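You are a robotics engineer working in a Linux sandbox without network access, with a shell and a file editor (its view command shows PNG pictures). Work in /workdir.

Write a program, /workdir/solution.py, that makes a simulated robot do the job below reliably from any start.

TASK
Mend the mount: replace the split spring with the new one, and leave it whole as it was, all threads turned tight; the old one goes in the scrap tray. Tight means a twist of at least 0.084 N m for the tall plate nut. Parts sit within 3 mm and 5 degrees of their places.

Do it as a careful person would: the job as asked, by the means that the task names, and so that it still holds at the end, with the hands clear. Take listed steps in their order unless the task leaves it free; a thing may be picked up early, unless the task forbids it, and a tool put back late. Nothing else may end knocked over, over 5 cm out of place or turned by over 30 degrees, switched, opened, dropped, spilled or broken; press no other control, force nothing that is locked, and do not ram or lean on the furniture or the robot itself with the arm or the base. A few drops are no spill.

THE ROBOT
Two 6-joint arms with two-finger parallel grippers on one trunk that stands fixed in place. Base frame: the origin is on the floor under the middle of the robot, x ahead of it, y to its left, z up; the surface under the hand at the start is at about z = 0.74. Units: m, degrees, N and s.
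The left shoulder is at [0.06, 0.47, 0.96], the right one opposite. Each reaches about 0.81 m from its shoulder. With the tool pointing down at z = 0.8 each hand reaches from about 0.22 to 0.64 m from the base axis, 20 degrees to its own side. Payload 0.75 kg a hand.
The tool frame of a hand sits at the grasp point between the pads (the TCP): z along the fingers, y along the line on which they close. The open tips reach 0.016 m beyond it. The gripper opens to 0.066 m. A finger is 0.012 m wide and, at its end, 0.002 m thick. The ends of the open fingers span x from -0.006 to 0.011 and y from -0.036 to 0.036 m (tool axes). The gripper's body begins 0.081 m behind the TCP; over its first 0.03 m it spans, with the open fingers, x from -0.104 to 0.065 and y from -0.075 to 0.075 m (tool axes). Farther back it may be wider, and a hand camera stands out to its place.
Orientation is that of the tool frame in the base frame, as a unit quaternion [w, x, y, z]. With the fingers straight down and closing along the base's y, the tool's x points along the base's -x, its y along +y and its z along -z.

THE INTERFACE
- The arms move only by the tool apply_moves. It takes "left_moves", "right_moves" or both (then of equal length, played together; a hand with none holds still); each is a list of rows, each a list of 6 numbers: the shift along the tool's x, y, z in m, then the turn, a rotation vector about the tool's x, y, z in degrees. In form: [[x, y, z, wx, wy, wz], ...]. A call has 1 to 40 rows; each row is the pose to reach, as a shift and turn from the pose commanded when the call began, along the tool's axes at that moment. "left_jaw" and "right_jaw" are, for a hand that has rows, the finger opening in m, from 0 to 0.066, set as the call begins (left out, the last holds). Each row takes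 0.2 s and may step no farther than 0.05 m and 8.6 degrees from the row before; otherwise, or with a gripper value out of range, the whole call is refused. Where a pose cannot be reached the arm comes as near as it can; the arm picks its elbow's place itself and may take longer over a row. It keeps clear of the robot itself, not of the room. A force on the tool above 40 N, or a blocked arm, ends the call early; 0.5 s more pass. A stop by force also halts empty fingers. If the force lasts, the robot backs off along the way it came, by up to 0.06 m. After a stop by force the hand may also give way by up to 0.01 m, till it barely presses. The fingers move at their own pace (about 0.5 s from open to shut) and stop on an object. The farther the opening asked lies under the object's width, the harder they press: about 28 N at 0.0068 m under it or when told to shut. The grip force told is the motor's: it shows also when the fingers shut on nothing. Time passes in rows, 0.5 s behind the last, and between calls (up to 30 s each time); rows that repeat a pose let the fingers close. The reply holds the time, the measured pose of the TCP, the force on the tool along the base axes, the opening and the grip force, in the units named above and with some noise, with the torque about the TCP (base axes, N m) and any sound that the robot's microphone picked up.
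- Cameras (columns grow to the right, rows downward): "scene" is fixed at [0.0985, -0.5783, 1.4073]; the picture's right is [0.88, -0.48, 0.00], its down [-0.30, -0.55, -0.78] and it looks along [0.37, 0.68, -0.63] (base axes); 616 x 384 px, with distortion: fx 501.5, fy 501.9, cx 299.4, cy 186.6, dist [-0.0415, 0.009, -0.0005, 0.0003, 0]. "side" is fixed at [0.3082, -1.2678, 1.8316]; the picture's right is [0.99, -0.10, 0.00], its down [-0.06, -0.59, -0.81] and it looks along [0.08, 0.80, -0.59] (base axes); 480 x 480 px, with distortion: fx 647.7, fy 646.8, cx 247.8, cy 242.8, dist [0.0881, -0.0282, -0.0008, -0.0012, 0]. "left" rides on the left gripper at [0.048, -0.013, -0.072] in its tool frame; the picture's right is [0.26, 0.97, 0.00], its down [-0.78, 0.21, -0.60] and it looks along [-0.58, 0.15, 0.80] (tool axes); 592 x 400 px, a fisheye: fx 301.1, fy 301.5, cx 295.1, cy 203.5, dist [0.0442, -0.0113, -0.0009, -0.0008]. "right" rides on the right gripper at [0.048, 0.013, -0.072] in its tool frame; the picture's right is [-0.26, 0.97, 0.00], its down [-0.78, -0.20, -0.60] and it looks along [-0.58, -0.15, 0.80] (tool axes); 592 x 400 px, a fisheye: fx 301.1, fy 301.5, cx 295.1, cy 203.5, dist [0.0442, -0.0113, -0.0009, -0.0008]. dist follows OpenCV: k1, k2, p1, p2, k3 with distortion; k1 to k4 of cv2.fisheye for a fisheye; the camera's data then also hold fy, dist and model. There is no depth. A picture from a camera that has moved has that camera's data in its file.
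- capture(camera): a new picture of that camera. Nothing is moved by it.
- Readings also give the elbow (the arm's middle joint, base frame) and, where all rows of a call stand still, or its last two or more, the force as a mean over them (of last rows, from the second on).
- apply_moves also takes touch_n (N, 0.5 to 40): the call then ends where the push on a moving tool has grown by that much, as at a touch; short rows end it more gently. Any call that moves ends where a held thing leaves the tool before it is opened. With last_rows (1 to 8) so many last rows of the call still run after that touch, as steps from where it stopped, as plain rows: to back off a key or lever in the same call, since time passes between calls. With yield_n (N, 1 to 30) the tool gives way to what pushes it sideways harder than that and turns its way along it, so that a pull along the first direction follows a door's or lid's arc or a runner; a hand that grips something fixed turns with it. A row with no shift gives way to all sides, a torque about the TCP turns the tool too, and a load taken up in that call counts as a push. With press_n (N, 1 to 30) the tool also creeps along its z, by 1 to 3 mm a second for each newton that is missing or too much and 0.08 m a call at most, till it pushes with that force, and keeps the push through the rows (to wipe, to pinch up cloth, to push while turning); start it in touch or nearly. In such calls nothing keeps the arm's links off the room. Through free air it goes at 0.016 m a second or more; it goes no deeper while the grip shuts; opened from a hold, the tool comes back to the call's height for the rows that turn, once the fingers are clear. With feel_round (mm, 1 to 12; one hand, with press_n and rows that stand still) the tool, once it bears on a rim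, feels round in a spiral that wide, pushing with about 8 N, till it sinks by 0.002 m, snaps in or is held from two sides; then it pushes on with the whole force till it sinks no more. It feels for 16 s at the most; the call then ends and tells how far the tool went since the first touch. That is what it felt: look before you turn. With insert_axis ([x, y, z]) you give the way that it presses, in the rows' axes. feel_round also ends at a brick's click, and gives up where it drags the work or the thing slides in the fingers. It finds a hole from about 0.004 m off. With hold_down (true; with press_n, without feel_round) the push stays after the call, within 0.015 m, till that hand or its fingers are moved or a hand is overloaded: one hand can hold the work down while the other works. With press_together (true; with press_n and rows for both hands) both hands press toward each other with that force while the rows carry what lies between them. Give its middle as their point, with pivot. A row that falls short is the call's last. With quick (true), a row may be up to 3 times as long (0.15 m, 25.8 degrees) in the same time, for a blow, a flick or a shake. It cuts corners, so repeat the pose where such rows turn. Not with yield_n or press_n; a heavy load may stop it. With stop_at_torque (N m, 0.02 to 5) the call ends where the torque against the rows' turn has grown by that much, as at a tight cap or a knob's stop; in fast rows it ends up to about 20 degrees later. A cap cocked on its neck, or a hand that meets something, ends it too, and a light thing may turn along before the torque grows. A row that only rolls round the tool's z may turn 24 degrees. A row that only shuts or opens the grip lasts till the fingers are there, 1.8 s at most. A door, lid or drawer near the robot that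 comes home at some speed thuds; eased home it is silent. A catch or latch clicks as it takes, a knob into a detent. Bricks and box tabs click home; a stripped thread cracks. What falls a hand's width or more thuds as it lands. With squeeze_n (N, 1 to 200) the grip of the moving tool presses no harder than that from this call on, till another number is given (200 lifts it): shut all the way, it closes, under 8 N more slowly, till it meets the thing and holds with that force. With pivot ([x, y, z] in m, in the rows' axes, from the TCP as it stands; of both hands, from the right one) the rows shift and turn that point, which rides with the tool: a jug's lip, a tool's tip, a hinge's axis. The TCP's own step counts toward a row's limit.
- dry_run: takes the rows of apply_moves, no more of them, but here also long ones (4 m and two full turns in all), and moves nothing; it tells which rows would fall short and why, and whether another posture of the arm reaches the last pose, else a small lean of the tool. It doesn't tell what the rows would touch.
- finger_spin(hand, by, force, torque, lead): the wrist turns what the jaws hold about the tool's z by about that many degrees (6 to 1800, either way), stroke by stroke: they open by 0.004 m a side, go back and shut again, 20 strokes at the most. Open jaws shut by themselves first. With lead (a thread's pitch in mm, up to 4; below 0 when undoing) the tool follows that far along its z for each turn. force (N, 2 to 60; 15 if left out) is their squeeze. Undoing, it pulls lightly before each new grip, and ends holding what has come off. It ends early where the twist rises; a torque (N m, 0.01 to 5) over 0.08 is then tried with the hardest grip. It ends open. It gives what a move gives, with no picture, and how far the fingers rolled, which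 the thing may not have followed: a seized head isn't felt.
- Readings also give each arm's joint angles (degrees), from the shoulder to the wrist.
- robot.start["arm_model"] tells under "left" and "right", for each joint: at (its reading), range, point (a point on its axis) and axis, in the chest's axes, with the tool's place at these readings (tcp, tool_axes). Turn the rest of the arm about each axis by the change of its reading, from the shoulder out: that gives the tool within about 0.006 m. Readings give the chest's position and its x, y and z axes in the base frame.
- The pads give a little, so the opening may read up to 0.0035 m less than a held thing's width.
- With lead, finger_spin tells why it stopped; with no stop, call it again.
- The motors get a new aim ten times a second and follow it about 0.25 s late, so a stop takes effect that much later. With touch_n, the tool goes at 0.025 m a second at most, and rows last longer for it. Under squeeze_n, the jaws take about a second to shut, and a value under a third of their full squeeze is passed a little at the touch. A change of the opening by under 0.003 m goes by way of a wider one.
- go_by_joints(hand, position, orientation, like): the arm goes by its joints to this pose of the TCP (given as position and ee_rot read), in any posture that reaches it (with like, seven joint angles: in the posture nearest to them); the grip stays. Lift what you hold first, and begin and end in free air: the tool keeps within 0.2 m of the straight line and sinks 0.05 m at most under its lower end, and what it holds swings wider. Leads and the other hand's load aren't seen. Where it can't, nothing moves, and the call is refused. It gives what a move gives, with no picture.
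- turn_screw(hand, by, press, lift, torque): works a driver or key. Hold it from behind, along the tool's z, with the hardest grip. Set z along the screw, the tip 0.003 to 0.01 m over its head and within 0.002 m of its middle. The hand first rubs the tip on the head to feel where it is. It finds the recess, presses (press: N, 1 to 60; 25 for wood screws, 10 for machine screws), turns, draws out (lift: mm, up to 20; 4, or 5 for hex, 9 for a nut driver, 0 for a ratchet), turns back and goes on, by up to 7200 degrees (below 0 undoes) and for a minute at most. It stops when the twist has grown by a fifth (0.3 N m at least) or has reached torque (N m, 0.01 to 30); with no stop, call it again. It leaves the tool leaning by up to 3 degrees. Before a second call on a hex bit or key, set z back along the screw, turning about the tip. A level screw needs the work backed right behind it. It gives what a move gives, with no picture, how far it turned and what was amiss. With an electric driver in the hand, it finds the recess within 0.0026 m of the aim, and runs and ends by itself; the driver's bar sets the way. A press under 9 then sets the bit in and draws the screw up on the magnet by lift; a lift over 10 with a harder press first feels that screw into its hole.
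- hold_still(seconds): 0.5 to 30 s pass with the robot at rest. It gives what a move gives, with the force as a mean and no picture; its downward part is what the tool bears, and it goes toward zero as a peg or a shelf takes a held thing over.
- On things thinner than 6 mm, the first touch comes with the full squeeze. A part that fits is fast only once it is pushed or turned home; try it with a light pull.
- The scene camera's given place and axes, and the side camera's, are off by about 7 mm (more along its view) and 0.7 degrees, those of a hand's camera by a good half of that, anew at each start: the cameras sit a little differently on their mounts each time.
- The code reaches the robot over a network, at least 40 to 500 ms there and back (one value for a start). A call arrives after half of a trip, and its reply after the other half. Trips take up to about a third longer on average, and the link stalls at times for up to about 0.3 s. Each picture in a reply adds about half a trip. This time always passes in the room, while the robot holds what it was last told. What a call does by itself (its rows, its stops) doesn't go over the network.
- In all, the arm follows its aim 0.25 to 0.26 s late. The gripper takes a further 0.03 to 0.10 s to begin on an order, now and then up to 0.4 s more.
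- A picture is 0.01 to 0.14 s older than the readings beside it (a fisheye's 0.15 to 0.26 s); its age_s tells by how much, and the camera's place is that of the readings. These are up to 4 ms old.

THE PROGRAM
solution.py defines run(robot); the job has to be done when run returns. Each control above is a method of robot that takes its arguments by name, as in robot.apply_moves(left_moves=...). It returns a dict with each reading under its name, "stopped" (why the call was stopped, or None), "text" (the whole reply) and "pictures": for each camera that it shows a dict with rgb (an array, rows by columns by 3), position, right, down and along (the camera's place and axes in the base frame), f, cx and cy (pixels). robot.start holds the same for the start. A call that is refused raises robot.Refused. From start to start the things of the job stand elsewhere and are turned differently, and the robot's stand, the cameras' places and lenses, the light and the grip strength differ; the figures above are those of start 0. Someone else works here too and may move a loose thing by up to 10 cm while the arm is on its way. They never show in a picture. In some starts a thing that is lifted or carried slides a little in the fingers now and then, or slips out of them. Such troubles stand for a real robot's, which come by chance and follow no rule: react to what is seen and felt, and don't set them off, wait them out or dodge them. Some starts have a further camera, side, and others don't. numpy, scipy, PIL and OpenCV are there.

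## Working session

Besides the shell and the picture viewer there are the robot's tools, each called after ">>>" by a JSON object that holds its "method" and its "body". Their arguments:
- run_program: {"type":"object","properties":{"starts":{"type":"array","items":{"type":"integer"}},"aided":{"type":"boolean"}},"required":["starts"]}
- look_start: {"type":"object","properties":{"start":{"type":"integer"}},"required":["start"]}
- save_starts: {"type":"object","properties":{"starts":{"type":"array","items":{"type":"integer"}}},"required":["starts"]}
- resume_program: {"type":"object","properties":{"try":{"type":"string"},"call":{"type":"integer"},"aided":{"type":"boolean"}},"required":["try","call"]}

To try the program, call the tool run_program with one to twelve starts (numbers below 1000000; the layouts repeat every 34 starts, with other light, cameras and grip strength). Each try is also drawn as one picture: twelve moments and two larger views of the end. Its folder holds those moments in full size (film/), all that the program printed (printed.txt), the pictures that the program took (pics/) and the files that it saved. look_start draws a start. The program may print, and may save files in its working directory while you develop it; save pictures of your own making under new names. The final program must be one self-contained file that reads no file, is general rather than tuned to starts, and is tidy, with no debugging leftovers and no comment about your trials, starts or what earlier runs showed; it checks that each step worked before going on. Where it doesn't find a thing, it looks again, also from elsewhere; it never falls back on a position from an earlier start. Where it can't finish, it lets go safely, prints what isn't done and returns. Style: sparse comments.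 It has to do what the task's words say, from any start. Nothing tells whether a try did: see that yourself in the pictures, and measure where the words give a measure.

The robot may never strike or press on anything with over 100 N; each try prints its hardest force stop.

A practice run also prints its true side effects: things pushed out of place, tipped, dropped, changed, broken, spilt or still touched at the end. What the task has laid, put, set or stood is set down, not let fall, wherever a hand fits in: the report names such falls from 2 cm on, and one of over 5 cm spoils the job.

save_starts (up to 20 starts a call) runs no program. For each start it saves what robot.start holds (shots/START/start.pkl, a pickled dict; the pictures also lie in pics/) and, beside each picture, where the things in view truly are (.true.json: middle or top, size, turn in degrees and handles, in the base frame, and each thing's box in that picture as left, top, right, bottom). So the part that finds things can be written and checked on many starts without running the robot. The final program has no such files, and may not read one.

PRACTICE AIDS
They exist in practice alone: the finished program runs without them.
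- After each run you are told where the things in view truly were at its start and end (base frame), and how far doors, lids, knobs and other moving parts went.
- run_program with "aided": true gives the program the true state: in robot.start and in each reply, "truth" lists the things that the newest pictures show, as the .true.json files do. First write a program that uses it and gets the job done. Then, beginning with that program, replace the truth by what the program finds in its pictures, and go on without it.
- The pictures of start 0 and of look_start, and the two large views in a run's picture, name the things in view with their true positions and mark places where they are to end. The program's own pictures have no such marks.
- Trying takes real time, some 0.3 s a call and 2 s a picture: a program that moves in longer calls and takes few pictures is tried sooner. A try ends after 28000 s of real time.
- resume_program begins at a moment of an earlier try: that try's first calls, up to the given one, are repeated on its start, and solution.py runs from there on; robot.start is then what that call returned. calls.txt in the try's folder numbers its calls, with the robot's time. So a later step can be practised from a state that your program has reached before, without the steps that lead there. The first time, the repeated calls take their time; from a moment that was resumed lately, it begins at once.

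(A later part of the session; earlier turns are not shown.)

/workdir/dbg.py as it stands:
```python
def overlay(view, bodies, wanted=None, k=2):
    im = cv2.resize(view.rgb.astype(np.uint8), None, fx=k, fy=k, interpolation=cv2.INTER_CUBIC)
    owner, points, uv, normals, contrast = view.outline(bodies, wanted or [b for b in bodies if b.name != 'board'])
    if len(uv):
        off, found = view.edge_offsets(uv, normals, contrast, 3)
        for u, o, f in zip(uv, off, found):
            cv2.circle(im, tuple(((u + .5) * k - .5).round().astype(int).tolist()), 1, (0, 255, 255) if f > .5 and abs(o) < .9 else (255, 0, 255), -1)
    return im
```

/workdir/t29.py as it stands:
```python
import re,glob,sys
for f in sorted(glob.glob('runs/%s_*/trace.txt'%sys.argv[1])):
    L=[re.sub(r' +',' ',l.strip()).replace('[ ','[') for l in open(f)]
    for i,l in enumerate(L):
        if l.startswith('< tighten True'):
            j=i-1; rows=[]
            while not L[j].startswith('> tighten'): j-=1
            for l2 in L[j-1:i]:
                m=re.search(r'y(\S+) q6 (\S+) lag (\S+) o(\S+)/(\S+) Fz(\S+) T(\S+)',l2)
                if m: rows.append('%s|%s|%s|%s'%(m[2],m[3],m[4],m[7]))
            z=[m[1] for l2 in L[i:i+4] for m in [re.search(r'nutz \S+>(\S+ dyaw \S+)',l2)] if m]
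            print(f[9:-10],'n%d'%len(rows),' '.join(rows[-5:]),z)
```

>>> {"method": "run_program", "body": {"starts": [102,103,105,106,108,109,110,114,121,125,127,135]}}

```text
start 102: the program ran to its end; ended at 1266 s after 862 calls; force stops 0; side effects: none; picture: runs/022_start102/film.png
truly, at the start (base frame, m): spring middle [0.54, -0.22, 0.763], turned -90.0 degrees; thick clamp plate middle [0.445, 0.066, 0.806], turned -90.0 degrees; thick clamp plate middle [0.445, -0.026, 0.806], turned -90.0 degrees; tall plate nut middle [0.425, 0.066, 0.814], turned -90.0 degrees; tall plate nut middle [0.465, 0.066, 0.814], turned -90.0 degrees; tall plate nut middle [0.425, -0.026, 0.814], turned -90.0 degrees; tall plate nut middle [0.465, -0.026, 0.814], turned -90.0 degrees; split spring middle [0.445, 0.02, 0.8], turned -90.0 degrees; scrap top [0.42, 0.27, 0.755], turned -90.0 degrees; rocker spring mount middle [0.445, 0.02, 0.784], turned -90.0 degrees; spring job board middle [0.46, 0.02, 0.75], turned -90.0 degrees; scrap tray middle [0.42, 0.27, 0.765], turned -90.0 degrees
truly, at the end (base frame, m): spring middle [0.433, 0.017, 0.8], turned -89.0 degrees; thick clamp plate middle [0.432, 0.063, 0.806], turned -89.0 degrees; thick clamp plate middle [0.434, -0.029, 0.806], turned -88.0 degrees; tall plate nut middle [0.412, 0.062, 0.814], turned 1.0 degrees; tall plate nut middle [0.452, 0.063, 0.814], turned 4.0 degrees; tall plate nut middle [0.414, -0.03, 0.814], turned -9.0 degrees; tall plate nut middle [0.454, -0.029, 0.814], turned 45.0 degrees; split spring middle [0.42, 0.274, 0.758], turned -89.0 degrees; scrap top [0.42, 0.27, 0.755], turned -90.0 degrees; scrap tray middle [0.42, 0.27, 0.765], turned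 -90.0 degrees; rocker spring mount middle [0.433, 0.017, 0.784], turned -89.0 degrees; spring job board middle [0.46, 0.02, 0.75], turned -90.0 degrees
done 862 1265.6

start 103: the program ran to its end; ended at 1610 s after 963 calls; force stops 0; side effects: none; picture: runs/022_start103/film.png
truly, at the start (base frame, m): spring middle [0.54, -0.22, 0.763], turned -90.0 degrees; thick clamp plate middle [0.445, 0.066, 0.806], turned -90.0 degrees; thick clamp plate middle [0.445, -0.026, 0.806], turned -90.0 degrees; tall plate nut middle [0.425, 0.066, 0.814], turned -90.0 degrees; tall plate nut middle [0.465, 0.066, 0.814], turned -90.0 degrees; tall plate nut middle [0.425, -0.026, 0.814], turned -90.0 degrees; tall plate nut middle [0.465, -0.026, 0.814], turned -90.0 degrees; split spring middle [0.445, 0.02, 0.8], turned -90.0 degrees; scrap top [0.42, 0.27, 0.755], turned -90.0 degrees; rocker spring mount middle [0.445, 0.02, 0.784], turned -90.0 degrees; spring job board middle [0.46, 0.02, 0.75], turned -90.0 degrees; scrap tray middle [0.42, 0.27, 0.765], turned -90.0 degrees
truly, at the end (base frame, m): spring middle [0.434, 0.023, 0.8], turned -90.0 degrees; thick clamp plate middle [0.434, 0.068, 0.806], turned -90.0 degrees; thick clamp plate middle [0.434, -0.023, 0.806], turned -90.0 degrees; tall plate nut middle [0.414, 0.069, 0.814], turned 66.0 degrees; tall plate nut middle [0.454, 0.068, 0.814], turned 68.0 degrees; tall plate nut middle [0.413, -0.023, 0.814], turned 46.0 degrees; tall plate nut middle [0.453, -0.024, 0.814], turned 41.0 degrees; split spring middle [0.423, 0.27, 0.758], turned -89.0 degrees; scrap top [0.42, 0.27, 0.755], turned -90.0 degrees; scrap tray middle [0.42, 0.27, 0.765], turned -90.0 degrees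; rocker spring mount middle [0.434, 0.023, 0.784], turned -90.0 degrees; spring job board middle [0.46, 0.02, 0.75], turned -90.0 degrees
the split spring slipped out of the fingers
done 963 1610.3

start 105: the program ran to its end; ended at 1285 s after 750 calls; force stops 0; side effects: none; picture: runs/022_start105/film.png
truly, at the start (base frame, m): spring middle [0.54, -0.22, 0.763], turned -90.0 degrees; thick clamp plate middle [0.445, 0.066, 0.806], turned -90.0 degrees; thick clamp plate middle [0.445, -0.026, 0.806], turned -90.0 degrees; tall plate nut middle [0.425, 0.066, 0.814], turned -90.0 degrees; tall plate nut middle [0.465, 0.066, 0.814], turned -90.0 degrees; tall plate nut middle [0.425, -0.026, 0.814], turned -90.0 degrees; tall plate nut middle [0.465, -0.026, 0.814], turned -90.0 degrees; split spring middle [0.445, 0.02, 0.8], turned -90.0 degrees; scrap top [0.42, 0.27, 0.755], turned -90.0 degrees; scrap tray middle [0.42, 0.27, 0.765], turned -90.0 degrees; rocker spring mount middle [0.445, 0.02, 0.784], turned -90.0 degrees; spring job board middle [0.46, 0.02, 0.75], turned -90.0 degrees; spring leaflet middle [0.752, 0.082, 0.873], turned -89.0 degrees
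truly, at the end (base frame, m): spring middle [0.439, 0.022, 0.8], turned -90.0 degrees; thick clamp plate middle [0.439, 0.067, 0.806], turned -90.0 degrees; thick clamp plate middle [0.439, -0.024, 0.806], turned -90.0 degrees; tall plate nut middle [0.419, 0.067, 0.814], turned 68.0 degrees; tall plate nut middle [0.459, 0.067, 0.814], turned 69.0 degrees; tall plate nut middle [0.419, -0.025, 0.814], turned 49.0 degrees; tall plate nut middle [0.459, -0.025, 0.814], turned 42.0 degrees; split spring middle [0.421, 0.269, 0.758], turned -90.0 degrees; scrap top [0.42, 0.27, 0.755], turned -90.0 degrees; scrap tray middle [0.42, 0.27, 0.765], turned -90.0 degrees; rocker spring mount middle [0.439, 0.021, 0.784], turned -90.0 degrees; spring job board middle [0.46, 0.02, 0.75], turned -90.0 degrees
done 750 1284.8

start 106: the program ran to its end; ended at 1216 s after 792 calls; force stops 0; side effects: none; picture: runs/022_start106/film.png
truly, at the start (base frame, m): spring middle [0.54, -0.22, 0.763], turned -90.0 degrees; thick clamp plate middle [0.445, 0.066, 0.806], turned -90.0 degrees; thick clamp plate middle [0.445, -0.026, 0.806], turned -90.0 degrees; tall plate nut middle [0.425, 0.066, 0.814], turned -90.0 degrees; tall plate nut middle [0.465, 0.066, 0.814], turned -90.0 degrees; tall plate nut middle [0.425, -0.026, 0.814], turned -90.0 degrees; tall plate nut middle [0.465, -0.026, 0.814], turned -90.0 degrees; split spring middle [0.445, 0.02, 0.8], turned -90.0 degrees; scrap top [0.42, 0.27, 0.755], turned -90.0 degrees; rocker spring mount middle [0.445, 0.02, 0.784], turned -90.0 degrees; scrap tray middle [0.42, 0.27, 0.765], turned -90.0 degrees; spring job board middle [0.46, 0.02, 0.75], turned -90.0 degrees
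truly, at the end (base frame, m): spring middle [0.437, 0.014, 0.8], turned -91.0 degrees; thick clamp plate middle [0.439, 0.061, 0.806], turned -91.0 degrees; thick clamp plate middle [0.435, -0.032, 0.806], turned -91.0 degrees; tall plate nut middle [0.418, 0.061, 0.814], turned 68.0 degrees; tall plate nut middle [0.458, 0.06, 0.814], turned 73.0 degrees; tall plate nut middle [0.416, -0.031, 0.814], turned 38.0 degrees; tall plate nut middle [0.456, -0.032, 0.814], turned 106.0 degrees; split spring middle [0.42, 0.273, 0.758], turned -90.0 degrees; scrap top [0.42, 0.27, 0.755], turned -90.0 degrees; scrap tray middle [0.42, 0.27, 0.765], turned -90.0 degrees; rocker spring mount middle [0.437, 0.014, 0.784], turned -91.0 degrees; spring job board middle [0.46, 0.02, 0.75], turned -90.0 degrees
done 792 1215.8

start 108: the program ran to its end; ended at 1319 s after 859 calls; force stops 0; side effects: none; picture: runs/022_start108/film.png
truly, at the start (base frame, m): spring middle [0.54, -0.22, 0.763], turned -90.0 degrees; thick clamp plate middle [0.445, 0.066, 0.806], turned -90.0 degrees; thick clamp plate middle [0.445, -0.026, 0.806], turned -90.0 degrees; tall plate nut middle [0.425, 0.066, 0.814], turned -90.0 degrees; tall plate nut middle [0.465, 0.066, 0.814], turned -90.0 degrees; tall plate nut middle [0.425, -0.026, 0.814], turned -90.0 degrees; tall plate nut middle [0.465, -0.026, 0.814], turned -90.0 degrees; split spring middle [0.445, 0.02, 0.8], turned -90.0 degrees; scrap top [0.42, 0.27, 0.755], turned -90.0 degrees; rocker spring mount middle [0.445, 0.02, 0.784], turned -90.0 degrees; spring job board middle [0.46, 0.02, 0.75], turned -90.0 degrees; scrap tray middle [0.42, 0.27, 0.765], turned -90.0 degrees; spring leaflet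 middle [0.758, -0.067, 0.873], turned -87.0 degrees
truly, at the end (base frame, m): spring middle [0.435, 0.016, 0.8], turned -90.0 degrees; thick clamp plate middle [0.435, 0.061, 0.806], turned -89.0 degrees; thick clamp plate middle [0.435, -0.03, 0.806], turned -90.0 degrees; tall plate nut middle [0.414, 0.061, 0.814], turned -84.0 degrees; tall plate nut middle [0.454, 0.061, 0.814], turned 72.0 degrees; tall plate nut middle [0.415, -0.031, 0.814], turned 49.0 degrees; tall plate nut middle [0.455, -0.031, 0.814], turned 42.0 degrees; split spring middle [0.425, 0.269, 0.758], turned -90.0 degrees; scrap top [0.42, 0.27, 0.755], turned -90.0 degrees; scrap tray middle [0.42, 0.27, 0.765], turned -90.0 degrees; rocker spring mount middle [0.434, 0.015, 0.784], turned -90.0 degrees; spring job board middle [0.46, 0.02, 0.75], turned -90.0 degrees
the split spring slipped out of the fingers
done 859 1318.6

start 109: the program ran to its end; ended at 1250 s after 778 calls; force stops 0; side effects: none; picture: runs/022_start109/film.png
truly, at the start (base frame, m): spring middle [0.54, -0.17, 0.763], turned -90.0 degrees; thick clamp plate middle [0.445, 0.116, 0.806], turned -90.0 degrees; thick clamp plate middle [0.445, 0.024, 0.806], turned -90.0 degrees; tall plate nut middle [0.425, 0.116, 0.814], turned -90.0 degrees; tall plate nut middle [0.465, 0.116, 0.814], turned -90.0 degrees; tall plate nut middle [0.425, 0.024, 0.814], turned -90.0 degrees; tall plate nut middle [0.465, 0.024, 0.814], turned -90.0 degrees; split spring middle [0.445, 0.07, 0.8], turned -90.0 degrees; scrap top [0.42, 0.32, 0.755], turned -90.0 degrees; scrap tray middle [0.42, 0.32, 0.765], turned -90.0 degrees; rocker spring mount middle [0.445, 0.07, 0.784], turned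 -90.0 degrees; spring job board middle [0.46, 0.07, 0.75], turned -90.0 degrees
truly, at the end (base frame, m): spring middle [0.436, 0.074, 0.8], turned -89.0 degrees; thick clamp plate middle [0.435, 0.12, 0.806], turned -88.0 degrees; thick clamp plate middle [0.437, 0.028, 0.806], turned -89.0 degrees; tall plate nut middle [0.416, 0.12, 0.814], turned 79.0 degrees; tall plate nut middle [0.456, 0.12, 0.814], turned 81.0 degrees; tall plate nut middle [0.416, 0.028, 0.814], turned 71.0 degrees; tall plate nut middle [0.456, 0.028, 0.814], turned 54.0 degrees; split spring middle [0.425, 0.32, 0.758], turned -90.0 degrees; scrap top [0.42, 0.32, 0.755], turned -90.0 degrees; scrap tray middle [0.42, 0.32, 0.765], turned -90.0 degrees; rocker spring mount middle [0.436, 0.074, 0.784], turned -90.0 degrees; spring job board middle [0.46, 0.07, 0.75], turned -90.0 degrees
done 778 1249.8

start 110: the program ran to its end; ended at 1215 s after 771 calls; force stops 0; side effects: none; picture: runs/022_start110/film.png
truly, at the start (base frame, m): spring middle [0.54, -0.22, 0.763], turned -90.0 degrees; thick clamp plate middle [0.445, 0.066, 0.806], turned -90.0 degrees; thick clamp plate middle [0.445, -0.026, 0.806], turned -90.0 degrees; tall plate nut middle [0.425, 0.066, 0.814], turned -90.0 degrees; tall plate nut middle [0.465, 0.066, 0.814], turned -90.0 degrees; tall plate nut middle [0.425, -0.026, 0.814], turned -90.0 degrees; tall plate nut middle [0.465, -0.026, 0.814], turned -90.0 degrees; split spring middle [0.445, 0.02, 0.8], turned -90.0 degrees; scrap top [0.42, 0.27, 0.755], turned -90.0 degrees; rocker spring mount middle [0.445, 0.02, 0.784], turned -90.0 degrees; spring job board middle [0.46, 0.02, 0.75], turned -90.0 degrees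; scrap tray middle [0.42, 0.27, 0.765], turned -90.0 degrees
truly, at the end (base frame, m): spring middle [0.44, 0.021, 0.8], turned -91.0 degrees; thick clamp plate middle [0.44, 0.067, 0.806], turned -91.0 degrees; thick clamp plate middle [0.439, -0.025, 0.806], turned -91.0 degrees; tall plate nut middle [0.42, 0.066, 0.814], turned -130.0 degrees; tall plate nut middle [0.46, 0.066, 0.814], turned 69.0 degrees; tall plate nut middle [0.418, -0.026, 0.814], turned 45.0 degrees; tall plate nut middle [0.458, -0.026, 0.814], turned 42.0 degrees; split spring middle [0.42, 0.272, 0.758], turned -90.0 degrees; scrap top [0.42, 0.27, 0.755], turned -90.0 degrees; scrap tray middle [0.42, 0.27, 0.765], turned -90.0 degrees; rocker spring mount middle [0.439, 0.02, 0.784], turned -91.0 degrees; spring job board middle [0.46, 0.02, 0.75], turned -90.0 degrees
done 771 1215.1

start 114: the program ran to its end; ended at 1628 s after 934 calls; force stops 0; side effects: none; picture: runs/022_start114/film.png
truly, at the start (base frame, m): spring middle [0.54, -0.22, 0.763], turned -90.0 degrees; thick clamp plate middle [0.445, 0.066, 0.806], turned -90.0 degrees; thick clamp plate middle [0.445, -0.026, 0.806], turned -90.0 degrees; tall plate nut middle [0.425, 0.066, 0.814], turned -90.0 degrees; tall plate nut middle [0.465, 0.066, 0.814], turned -90.0 degrees; tall plate nut middle [0.425, -0.026, 0.814], turned -90.0 degrees; tall plate nut middle [0.465, -0.026, 0.814], turned -90.0 degrees; split spring middle [0.445, 0.02, 0.8], turned -90.0 degrees; scrap top [0.42, 0.27, 0.755], turned -90.0 degrees; rocker spring mount middle [0.445, 0.02, 0.784], turned -90.0 degrees; spring job board middle [0.46, 0.02, 0.75], turned -90.0 degrees; scrap tray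 middle [0.42, 0.27, 0.765], turned -90.0 degrees
truly, at the end (base frame, m): spring middle [0.438, 0.017, 0.8], turned -92.0 degrees; thick clamp plate middle [0.44, 0.063, 0.806], turned -93.0 degrees; thick clamp plate middle [0.436, -0.027, 0.806], turned -93.0 degrees; tall plate nut middle [0.42, 0.065, 0.814], turned 55.0 degrees; tall plate nut middle [0.46, 0.063, 0.814], turned 67.0 degrees; tall plate nut middle [0.416, -0.027, 0.814], turned 47.0 degrees; tall plate nut middle [0.456, -0.029, 0.814], turned 44.0 degrees; split spring middle [0.422, 0.27, 0.758], turned -90.0 degrees; scrap top [0.42, 0.27, 0.755], turned -90.0 degrees; scrap tray middle [0.42, 0.27, 0.765], turned -90.0 degrees; rocker spring mount middle [0.438, 0.018, 0.784], turned -92.0 degrees; spring job board middle [0.46, 0.02, 0.75], turned -90.0 degrees
the new spring slipped out of the fingers
the new spring slipped out of the fingers
the new spring slipped out of the fingers
done 934 1628.0

start 121: the program ran to its end; ended at 1163 s after 731 calls; force stops 0; side effects: none; picture: runs/022_start121/film.png
truly, at the start (base frame, m): spring middle [0.49, -0.22, 0.763], turned -90.0 degrees; thick clamp plate middle [0.395, 0.066, 0.806], turned -90.0 degrees; thick clamp plate middle [0.395, -0.026, 0.806], turned -90.0 degrees; tall plate nut middle [0.375, 0.066, 0.814], turned -90.0 degrees; tall plate nut middle [0.415, 0.066, 0.814], turned -90.0 degrees; tall plate nut middle [0.375, -0.026, 0.814], turned -90.0 degrees; tall plate nut middle [0.415, -0.026, 0.814], turned -90.0 degrees; split spring middle [0.395, 0.02, 0.8], turned -90.0 degrees; scrap top [0.37, 0.27, 0.755], turned -90.0 degrees; rocker spring mount middle [0.395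, 0.02, 0.784], turned -90.0 degrees; spring job board middle [0.41, 0.02, 0.75], turned -90.0 degrees; scrap tray middle [0.37, 0.27, 0.765], turned -90.0 degrees
truly, at the end (base frame, m): spring middle [0.391, 0.018, 0.8], turned -91.0 degrees; thick clamp plate middle [0.392, 0.065, 0.806], turned -91.0 degrees; thick clamp plate middle [0.39, -0.028, 0.806], turned -91.0 degrees; tall plate nut middle [0.371, 0.065, 0.814], turned 6.0 degrees; tall plate nut middle [0.411, 0.065, 0.814], turned 68.0 degrees; tall plate nut middle [0.37, -0.027, 0.814], turned 52.0 degrees; tall plate nut middle [0.41, -0.027, 0.814], turned 48.0 degrees; split spring middle [0.37, 0.27, 0.758], turned -90.0 degrees; scrap top [0.371, 0.27, 0.755], turned -90.0 degrees; scrap tray middle [0.371, 0.27, 0.765], turned -90.0 degrees; rocker spring mount middle [0.391, 0.019, 0.784], turned -91.0 degrees; spring job board middle [0.41, 0.02, 0.75], turned -90.0 degrees
done 731 1162.8

start 125: the program ran to its end; ended at 1110 s after 683 calls; force stops 0; side effects: none; picture: runs/022_start125/film.png
truly, at the start (base frame, m): spring middle [0.49, -0.17, 0.763], turned -90.0 degrees; thick clamp plate middle [0.395, 0.116, 0.806], turned -90.0 degrees; thick clamp plate middle [0.395, 0.024, 0.806], turned -90.0 degrees; tall plate nut middle [0.375, 0.116, 0.814], turned -90.0 degrees; tall plate nut middle [0.415, 0.116, 0.814], turned -90.0 degrees; tall plate nut middle [0.375, 0.024, 0.814], turned -90.0 degrees; tall plate nut middle [0.415, 0.024, 0.814], turned -90.0 degrees; split spring middle [0.395, 0.07, 0.8], turned -90.0 degrees; scrap top [0.37, 0.32, 0.755], turned -90.0 degrees; rocker spring mount middle [0.395, 0.07, 0.784],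 turned -90.0 degrees; scrap tray middle [0.37, 0.32, 0.765], turned -90.0 degrees; spring job board middle [0.41, 0.07, 0.75], turned -90.0 degrees; spring leaflet middle [0.742, 0.072, 0.873], turned -84.0 degrees
truly, at the end (base frame, m): spring middle [0.39, 0.076, 0.8], turned -89.0 degrees; thick clamp plate middle [0.389, 0.122, 0.806], turned -90.0 degrees; thick clamp plate middle [0.391, 0.029, 0.806], turned -89.0 degrees; tall plate nut middle [0.369, 0.121, 0.814], turned 12.0 degrees; tall plate nut middle [0.409, 0.122, 0.814], turned 12.0 degrees; tall plate nut middle [0.37, 0.029, 0.814], turned 62.0 degrees; tall plate nut middle [0.41, 0.03, 0.814], turned 68.0 degrees; split spring middle [0.371, 0.321, 0.758], turned -90.0 degrees; scrap top [0.37, 0.32, 0.755], turned -90.0 degrees; scrap tray middle [0.37, 0.32, 0.765], turned -90.0 degrees; rocker spring mount middle [0.389, 0.075, 0.784], turned -89.0 degrees; spring job board middle [0.41, 0.07, 0.75], turned -90.0 degrees
done 683 1110.3

start 127: the program ran to its end; ended at 1235 s after 749 calls; force stops 0; side effects: none; picture: runs/022_start127/film.png
truly, at the start (base frame, m): spring middle [0.54, -0.12, 0.763], turned -90.0 degrees; thick clamp plate middle [0.445, 0.166, 0.806], turned -90.0 degrees; thick clamp plate middle [0.445, 0.074, 0.806], turned -90.0 degrees; tall plate nut middle [0.425, 0.166, 0.814], turned -90.0 degrees; tall plate nut middle [0.465, 0.166, 0.814], turned -90.0 degrees; tall plate nut middle [0.425, 0.074, 0.814], turned -90.0 degrees; tall plate nut middle [0.465, 0.074, 0.814], turned -90.0 degrees; split spring middle [0.445, 0.12, 0.8], turned -90.0 degrees; scrap top [0.42, 0.37, 0.755], turned -90.0 degrees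; rocker spring mount middle [0.445, 0.12, 0.784], turned -90.0 degrees; scrap tray middle [0.42, 0.37, 0.765], turned -90.0 degrees; spring job board middle [0.46, 0.12, 0.75], turned -90.0 degrees
truly, at the end (base frame, m): spring middle [0.436, 0.126, 0.8], turned -90.0 degrees; thick clamp plate middle [0.436, 0.173, 0.806], turned -90.0 degrees; thick clamp plate middle [0.436, 0.081, 0.806], turned -90.0 degrees; tall plate nut middle [0.416, 0.173, 0.814], turned 73.0 degrees; tall plate nut middle [0.456, 0.173, 0.814], turned 15.0 degrees; tall plate nut middle [0.416, 0.081, 0.814], turned 66.0 degrees; tall plate nut middle [0.456, 0.081, 0.814], turned 69.0 degrees; split spring middle [0.421, 0.37, 0.758], turned -90.0 degrees; scrap top [0.42, 0.37, 0.755], turned -90.0 degrees; scrap tray middle [0.42, 0.37, 0.765], turned -90.0 degrees; rocker spring mount middle [0.436, 0.127, 0.784], turned -90.0 degrees; spring job board middle [0.46, 0.12, 0.75], turned -90.0 degrees
done 749 1235.2

start 135: the program ran to its end; ended at 1299 s after 697 calls; force stops 0; side effects: none; picture: runs/022_start135/film.png
truly, at the start (base frame, m): spring middle [0.49, -0.12, 0.763], turned -90.0 degrees; thick clamp plate middle [0.395, 0.166, 0.806], turned -90.0 degrees; thick clamp plate middle [0.395, 0.074, 0.806], turned -90.0 degrees; tall plate nut middle [0.375, 0.166, 0.814], turned -90.0 degrees; tall plate nut middle [0.415, 0.166, 0.814], turned -90.0 degrees; tall plate nut middle [0.375, 0.074, 0.814], turned -90.0 degrees; tall plate nut middle [0.415, 0.074, 0.814], turned -90.0 degrees; split spring middle [0.395, 0.12, 0.8], turned -90.0 degrees; scrap top [0.37, 0.37, 0.755], turned -90.0 degrees; scrap tray middle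 [0.37, 0.37, 0.765], turned -90.0 degrees; rocker spring mount middle [0.395, 0.12, 0.784], turned -90.0 degrees; spring job board middle [0.41, 0.12, 0.75], turned -90.0 degrees; spring leaflet middle [0.741, 0.091, 0.873], turned -93.0 degrees
truly, at the end (base frame, m): spring middle [0.387, 0.128, 0.8], turned -90.0 degrees; thick clamp plate middle [0.387, 0.172, 0.806], turned -90.0 degrees; thick clamp plate middle [0.387, 0.081, 0.806], turned -90.0 degrees; tall plate nut middle [0.366, 0.173, 0.814], turned 62.0 degrees; tall plate nut middle [0.406, 0.173, 0.814], turned 75.0 degrees; tall plate nut middle [0.366, 0.081, 0.814], turned 65.0 degrees; tall plate nut middle [0.406, 0.081, 0.814], turned 68.0 degrees; split spring middle [0.371, 0.373, 0.758], turned -90.0 degrees; scrap top [0.37, 0.37, 0.755], turned -90.0 degrees; scrap tray middle [0.37, 0.37, 0.765], turned -90.0 degrees; rocker spring mount middle [0.386, 0.127, 0.784], turned -90.0 degrees; spring job board middle [0.41, 0.12, 0.75], turned -90.0 degrees
done 697 1298.8
```

```bash
cd /workdir && python lint.py; wc -l src/*.py; cat mk.sh; python t29.py 022 | tail -40
```

```text
undefined set()
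128 most = cv2.polylines(np.ones_like(across), list(strokes[parallel].roun
126 images = [np.array([np.max([cv2.dilate(image, disc) * (1 - (r / len(di
126 total, weights = total + found * weight + self.NEUTRAL * (1 - weight) 
126 rise = sample(cv2.Sobel(soft, -1, 1, 0), trial) * normals[:, 0] + samp
124 turn = np.vdot(read - read.mean(), seen - seen.mean()) + 1000 * np.exp
121 self.reading = pose(np.array(reply[self.side + '_position']) * 1e3, Ro
122 score = view.fit(self.bodies, {self.mount: None}, [5, 5, 5, 1.5, 1.5, 
124 return chance + lean + self.effort(arm, body, body.pose, hold) + min(s
125 across = min((rot(UP * a) @ [0, 1, 0] for a in np.arange(0, 360, body.
124 for arm, turn, part, lean in product(self.arms, (0, 90, 180, 270), (0,
122 arm = self.unscrew(body) if self.parts[body] is ON_STUD else self.pick
122 return max(min(arm.stretch(pose(shift) @ nut.pose @ grasp(nut, 0)) for
127 """Turn on by small steps till the wrist trails or the nut prises the 
1625
   86 src/a_geometry.py
  135 src/b_model.py
  369 src/c_vision.py
  245 src/d_arm.py
  789 src/e_job.py
 1624 total
#!/bin/bash
cd /workdir; cat src/*.py dbg.py dev.py "$@" > solution.py; python -c "import ast;ast.parse(open('solution.py').read())"
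start106 n0  ['58.06 dyaw 8']
start106 n0  ['58.28 dyaw 4']
start108 n0  ['58.07 dyaw 5']
start108 n0  ['58.29 dyaw 9']
start108 n0  ['58.07 dyaw 5']
start108 n0  ['58.17 dyaw 3']
start109 n0  ['58.27 dyaw 4']
start109 n0  ['58.29 dyaw 5']
start109 n0  ['58.35 dyaw 6']
start109 n0  ['58.20 dyaw 3']
start110 n0  ['58.12 dyaw 6']
start110 n0  ['58.07 dyaw 5']
start110 n0  ['58.13 dyaw 7']
start110 n0  ['58.13 dyaw 5']
start114 n0  ['58.29 dyaw 11']
start114 n0  ['58.44 dyaw 12']
start114 n0  ['57.90 dyaw 14']
start114 n0  ['58.15 dyaw 16']
start114 n0  ['57.98 dyaw 14']
start121 n0  ['58.02 dyaw 10']
start121 n0  ['57.92 dyaw 8']
start121 n0  ['58.47 dyaw 10']
start121 n0  ['57.80 dyaw 16']
start121 n0  ['57.94 dyaw 14']
start121 n0  ['57.98 dyaw 17']
start121 n0  ['57.87 dyaw 16']
start125 n0  ['58.44 dyaw 6']
start125 n0  ['58.17 dyaw 4']
start125 n0  ['58.33 dyaw 3']
start125 n0  ['58.22 dyaw 5']
start127 n0  ['58.54 dyaw 5']
start127 n0  ['58.35 dyaw 2']
start127 n0  ['58.20 dyaw 4']
start127 n0  ['58.17 dyaw 4']
start135 n0  ['58.42 dyaw 4']
start135 n0  ['58.19 dyaw 13']
start135 n0  ['58.04 dyaw 16']
start135 n0  ['58.11 dyaw 16']
start135 n0  ['58.00 dyaw 16']
start135 n0  ['58.05 dyaw 12']
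```

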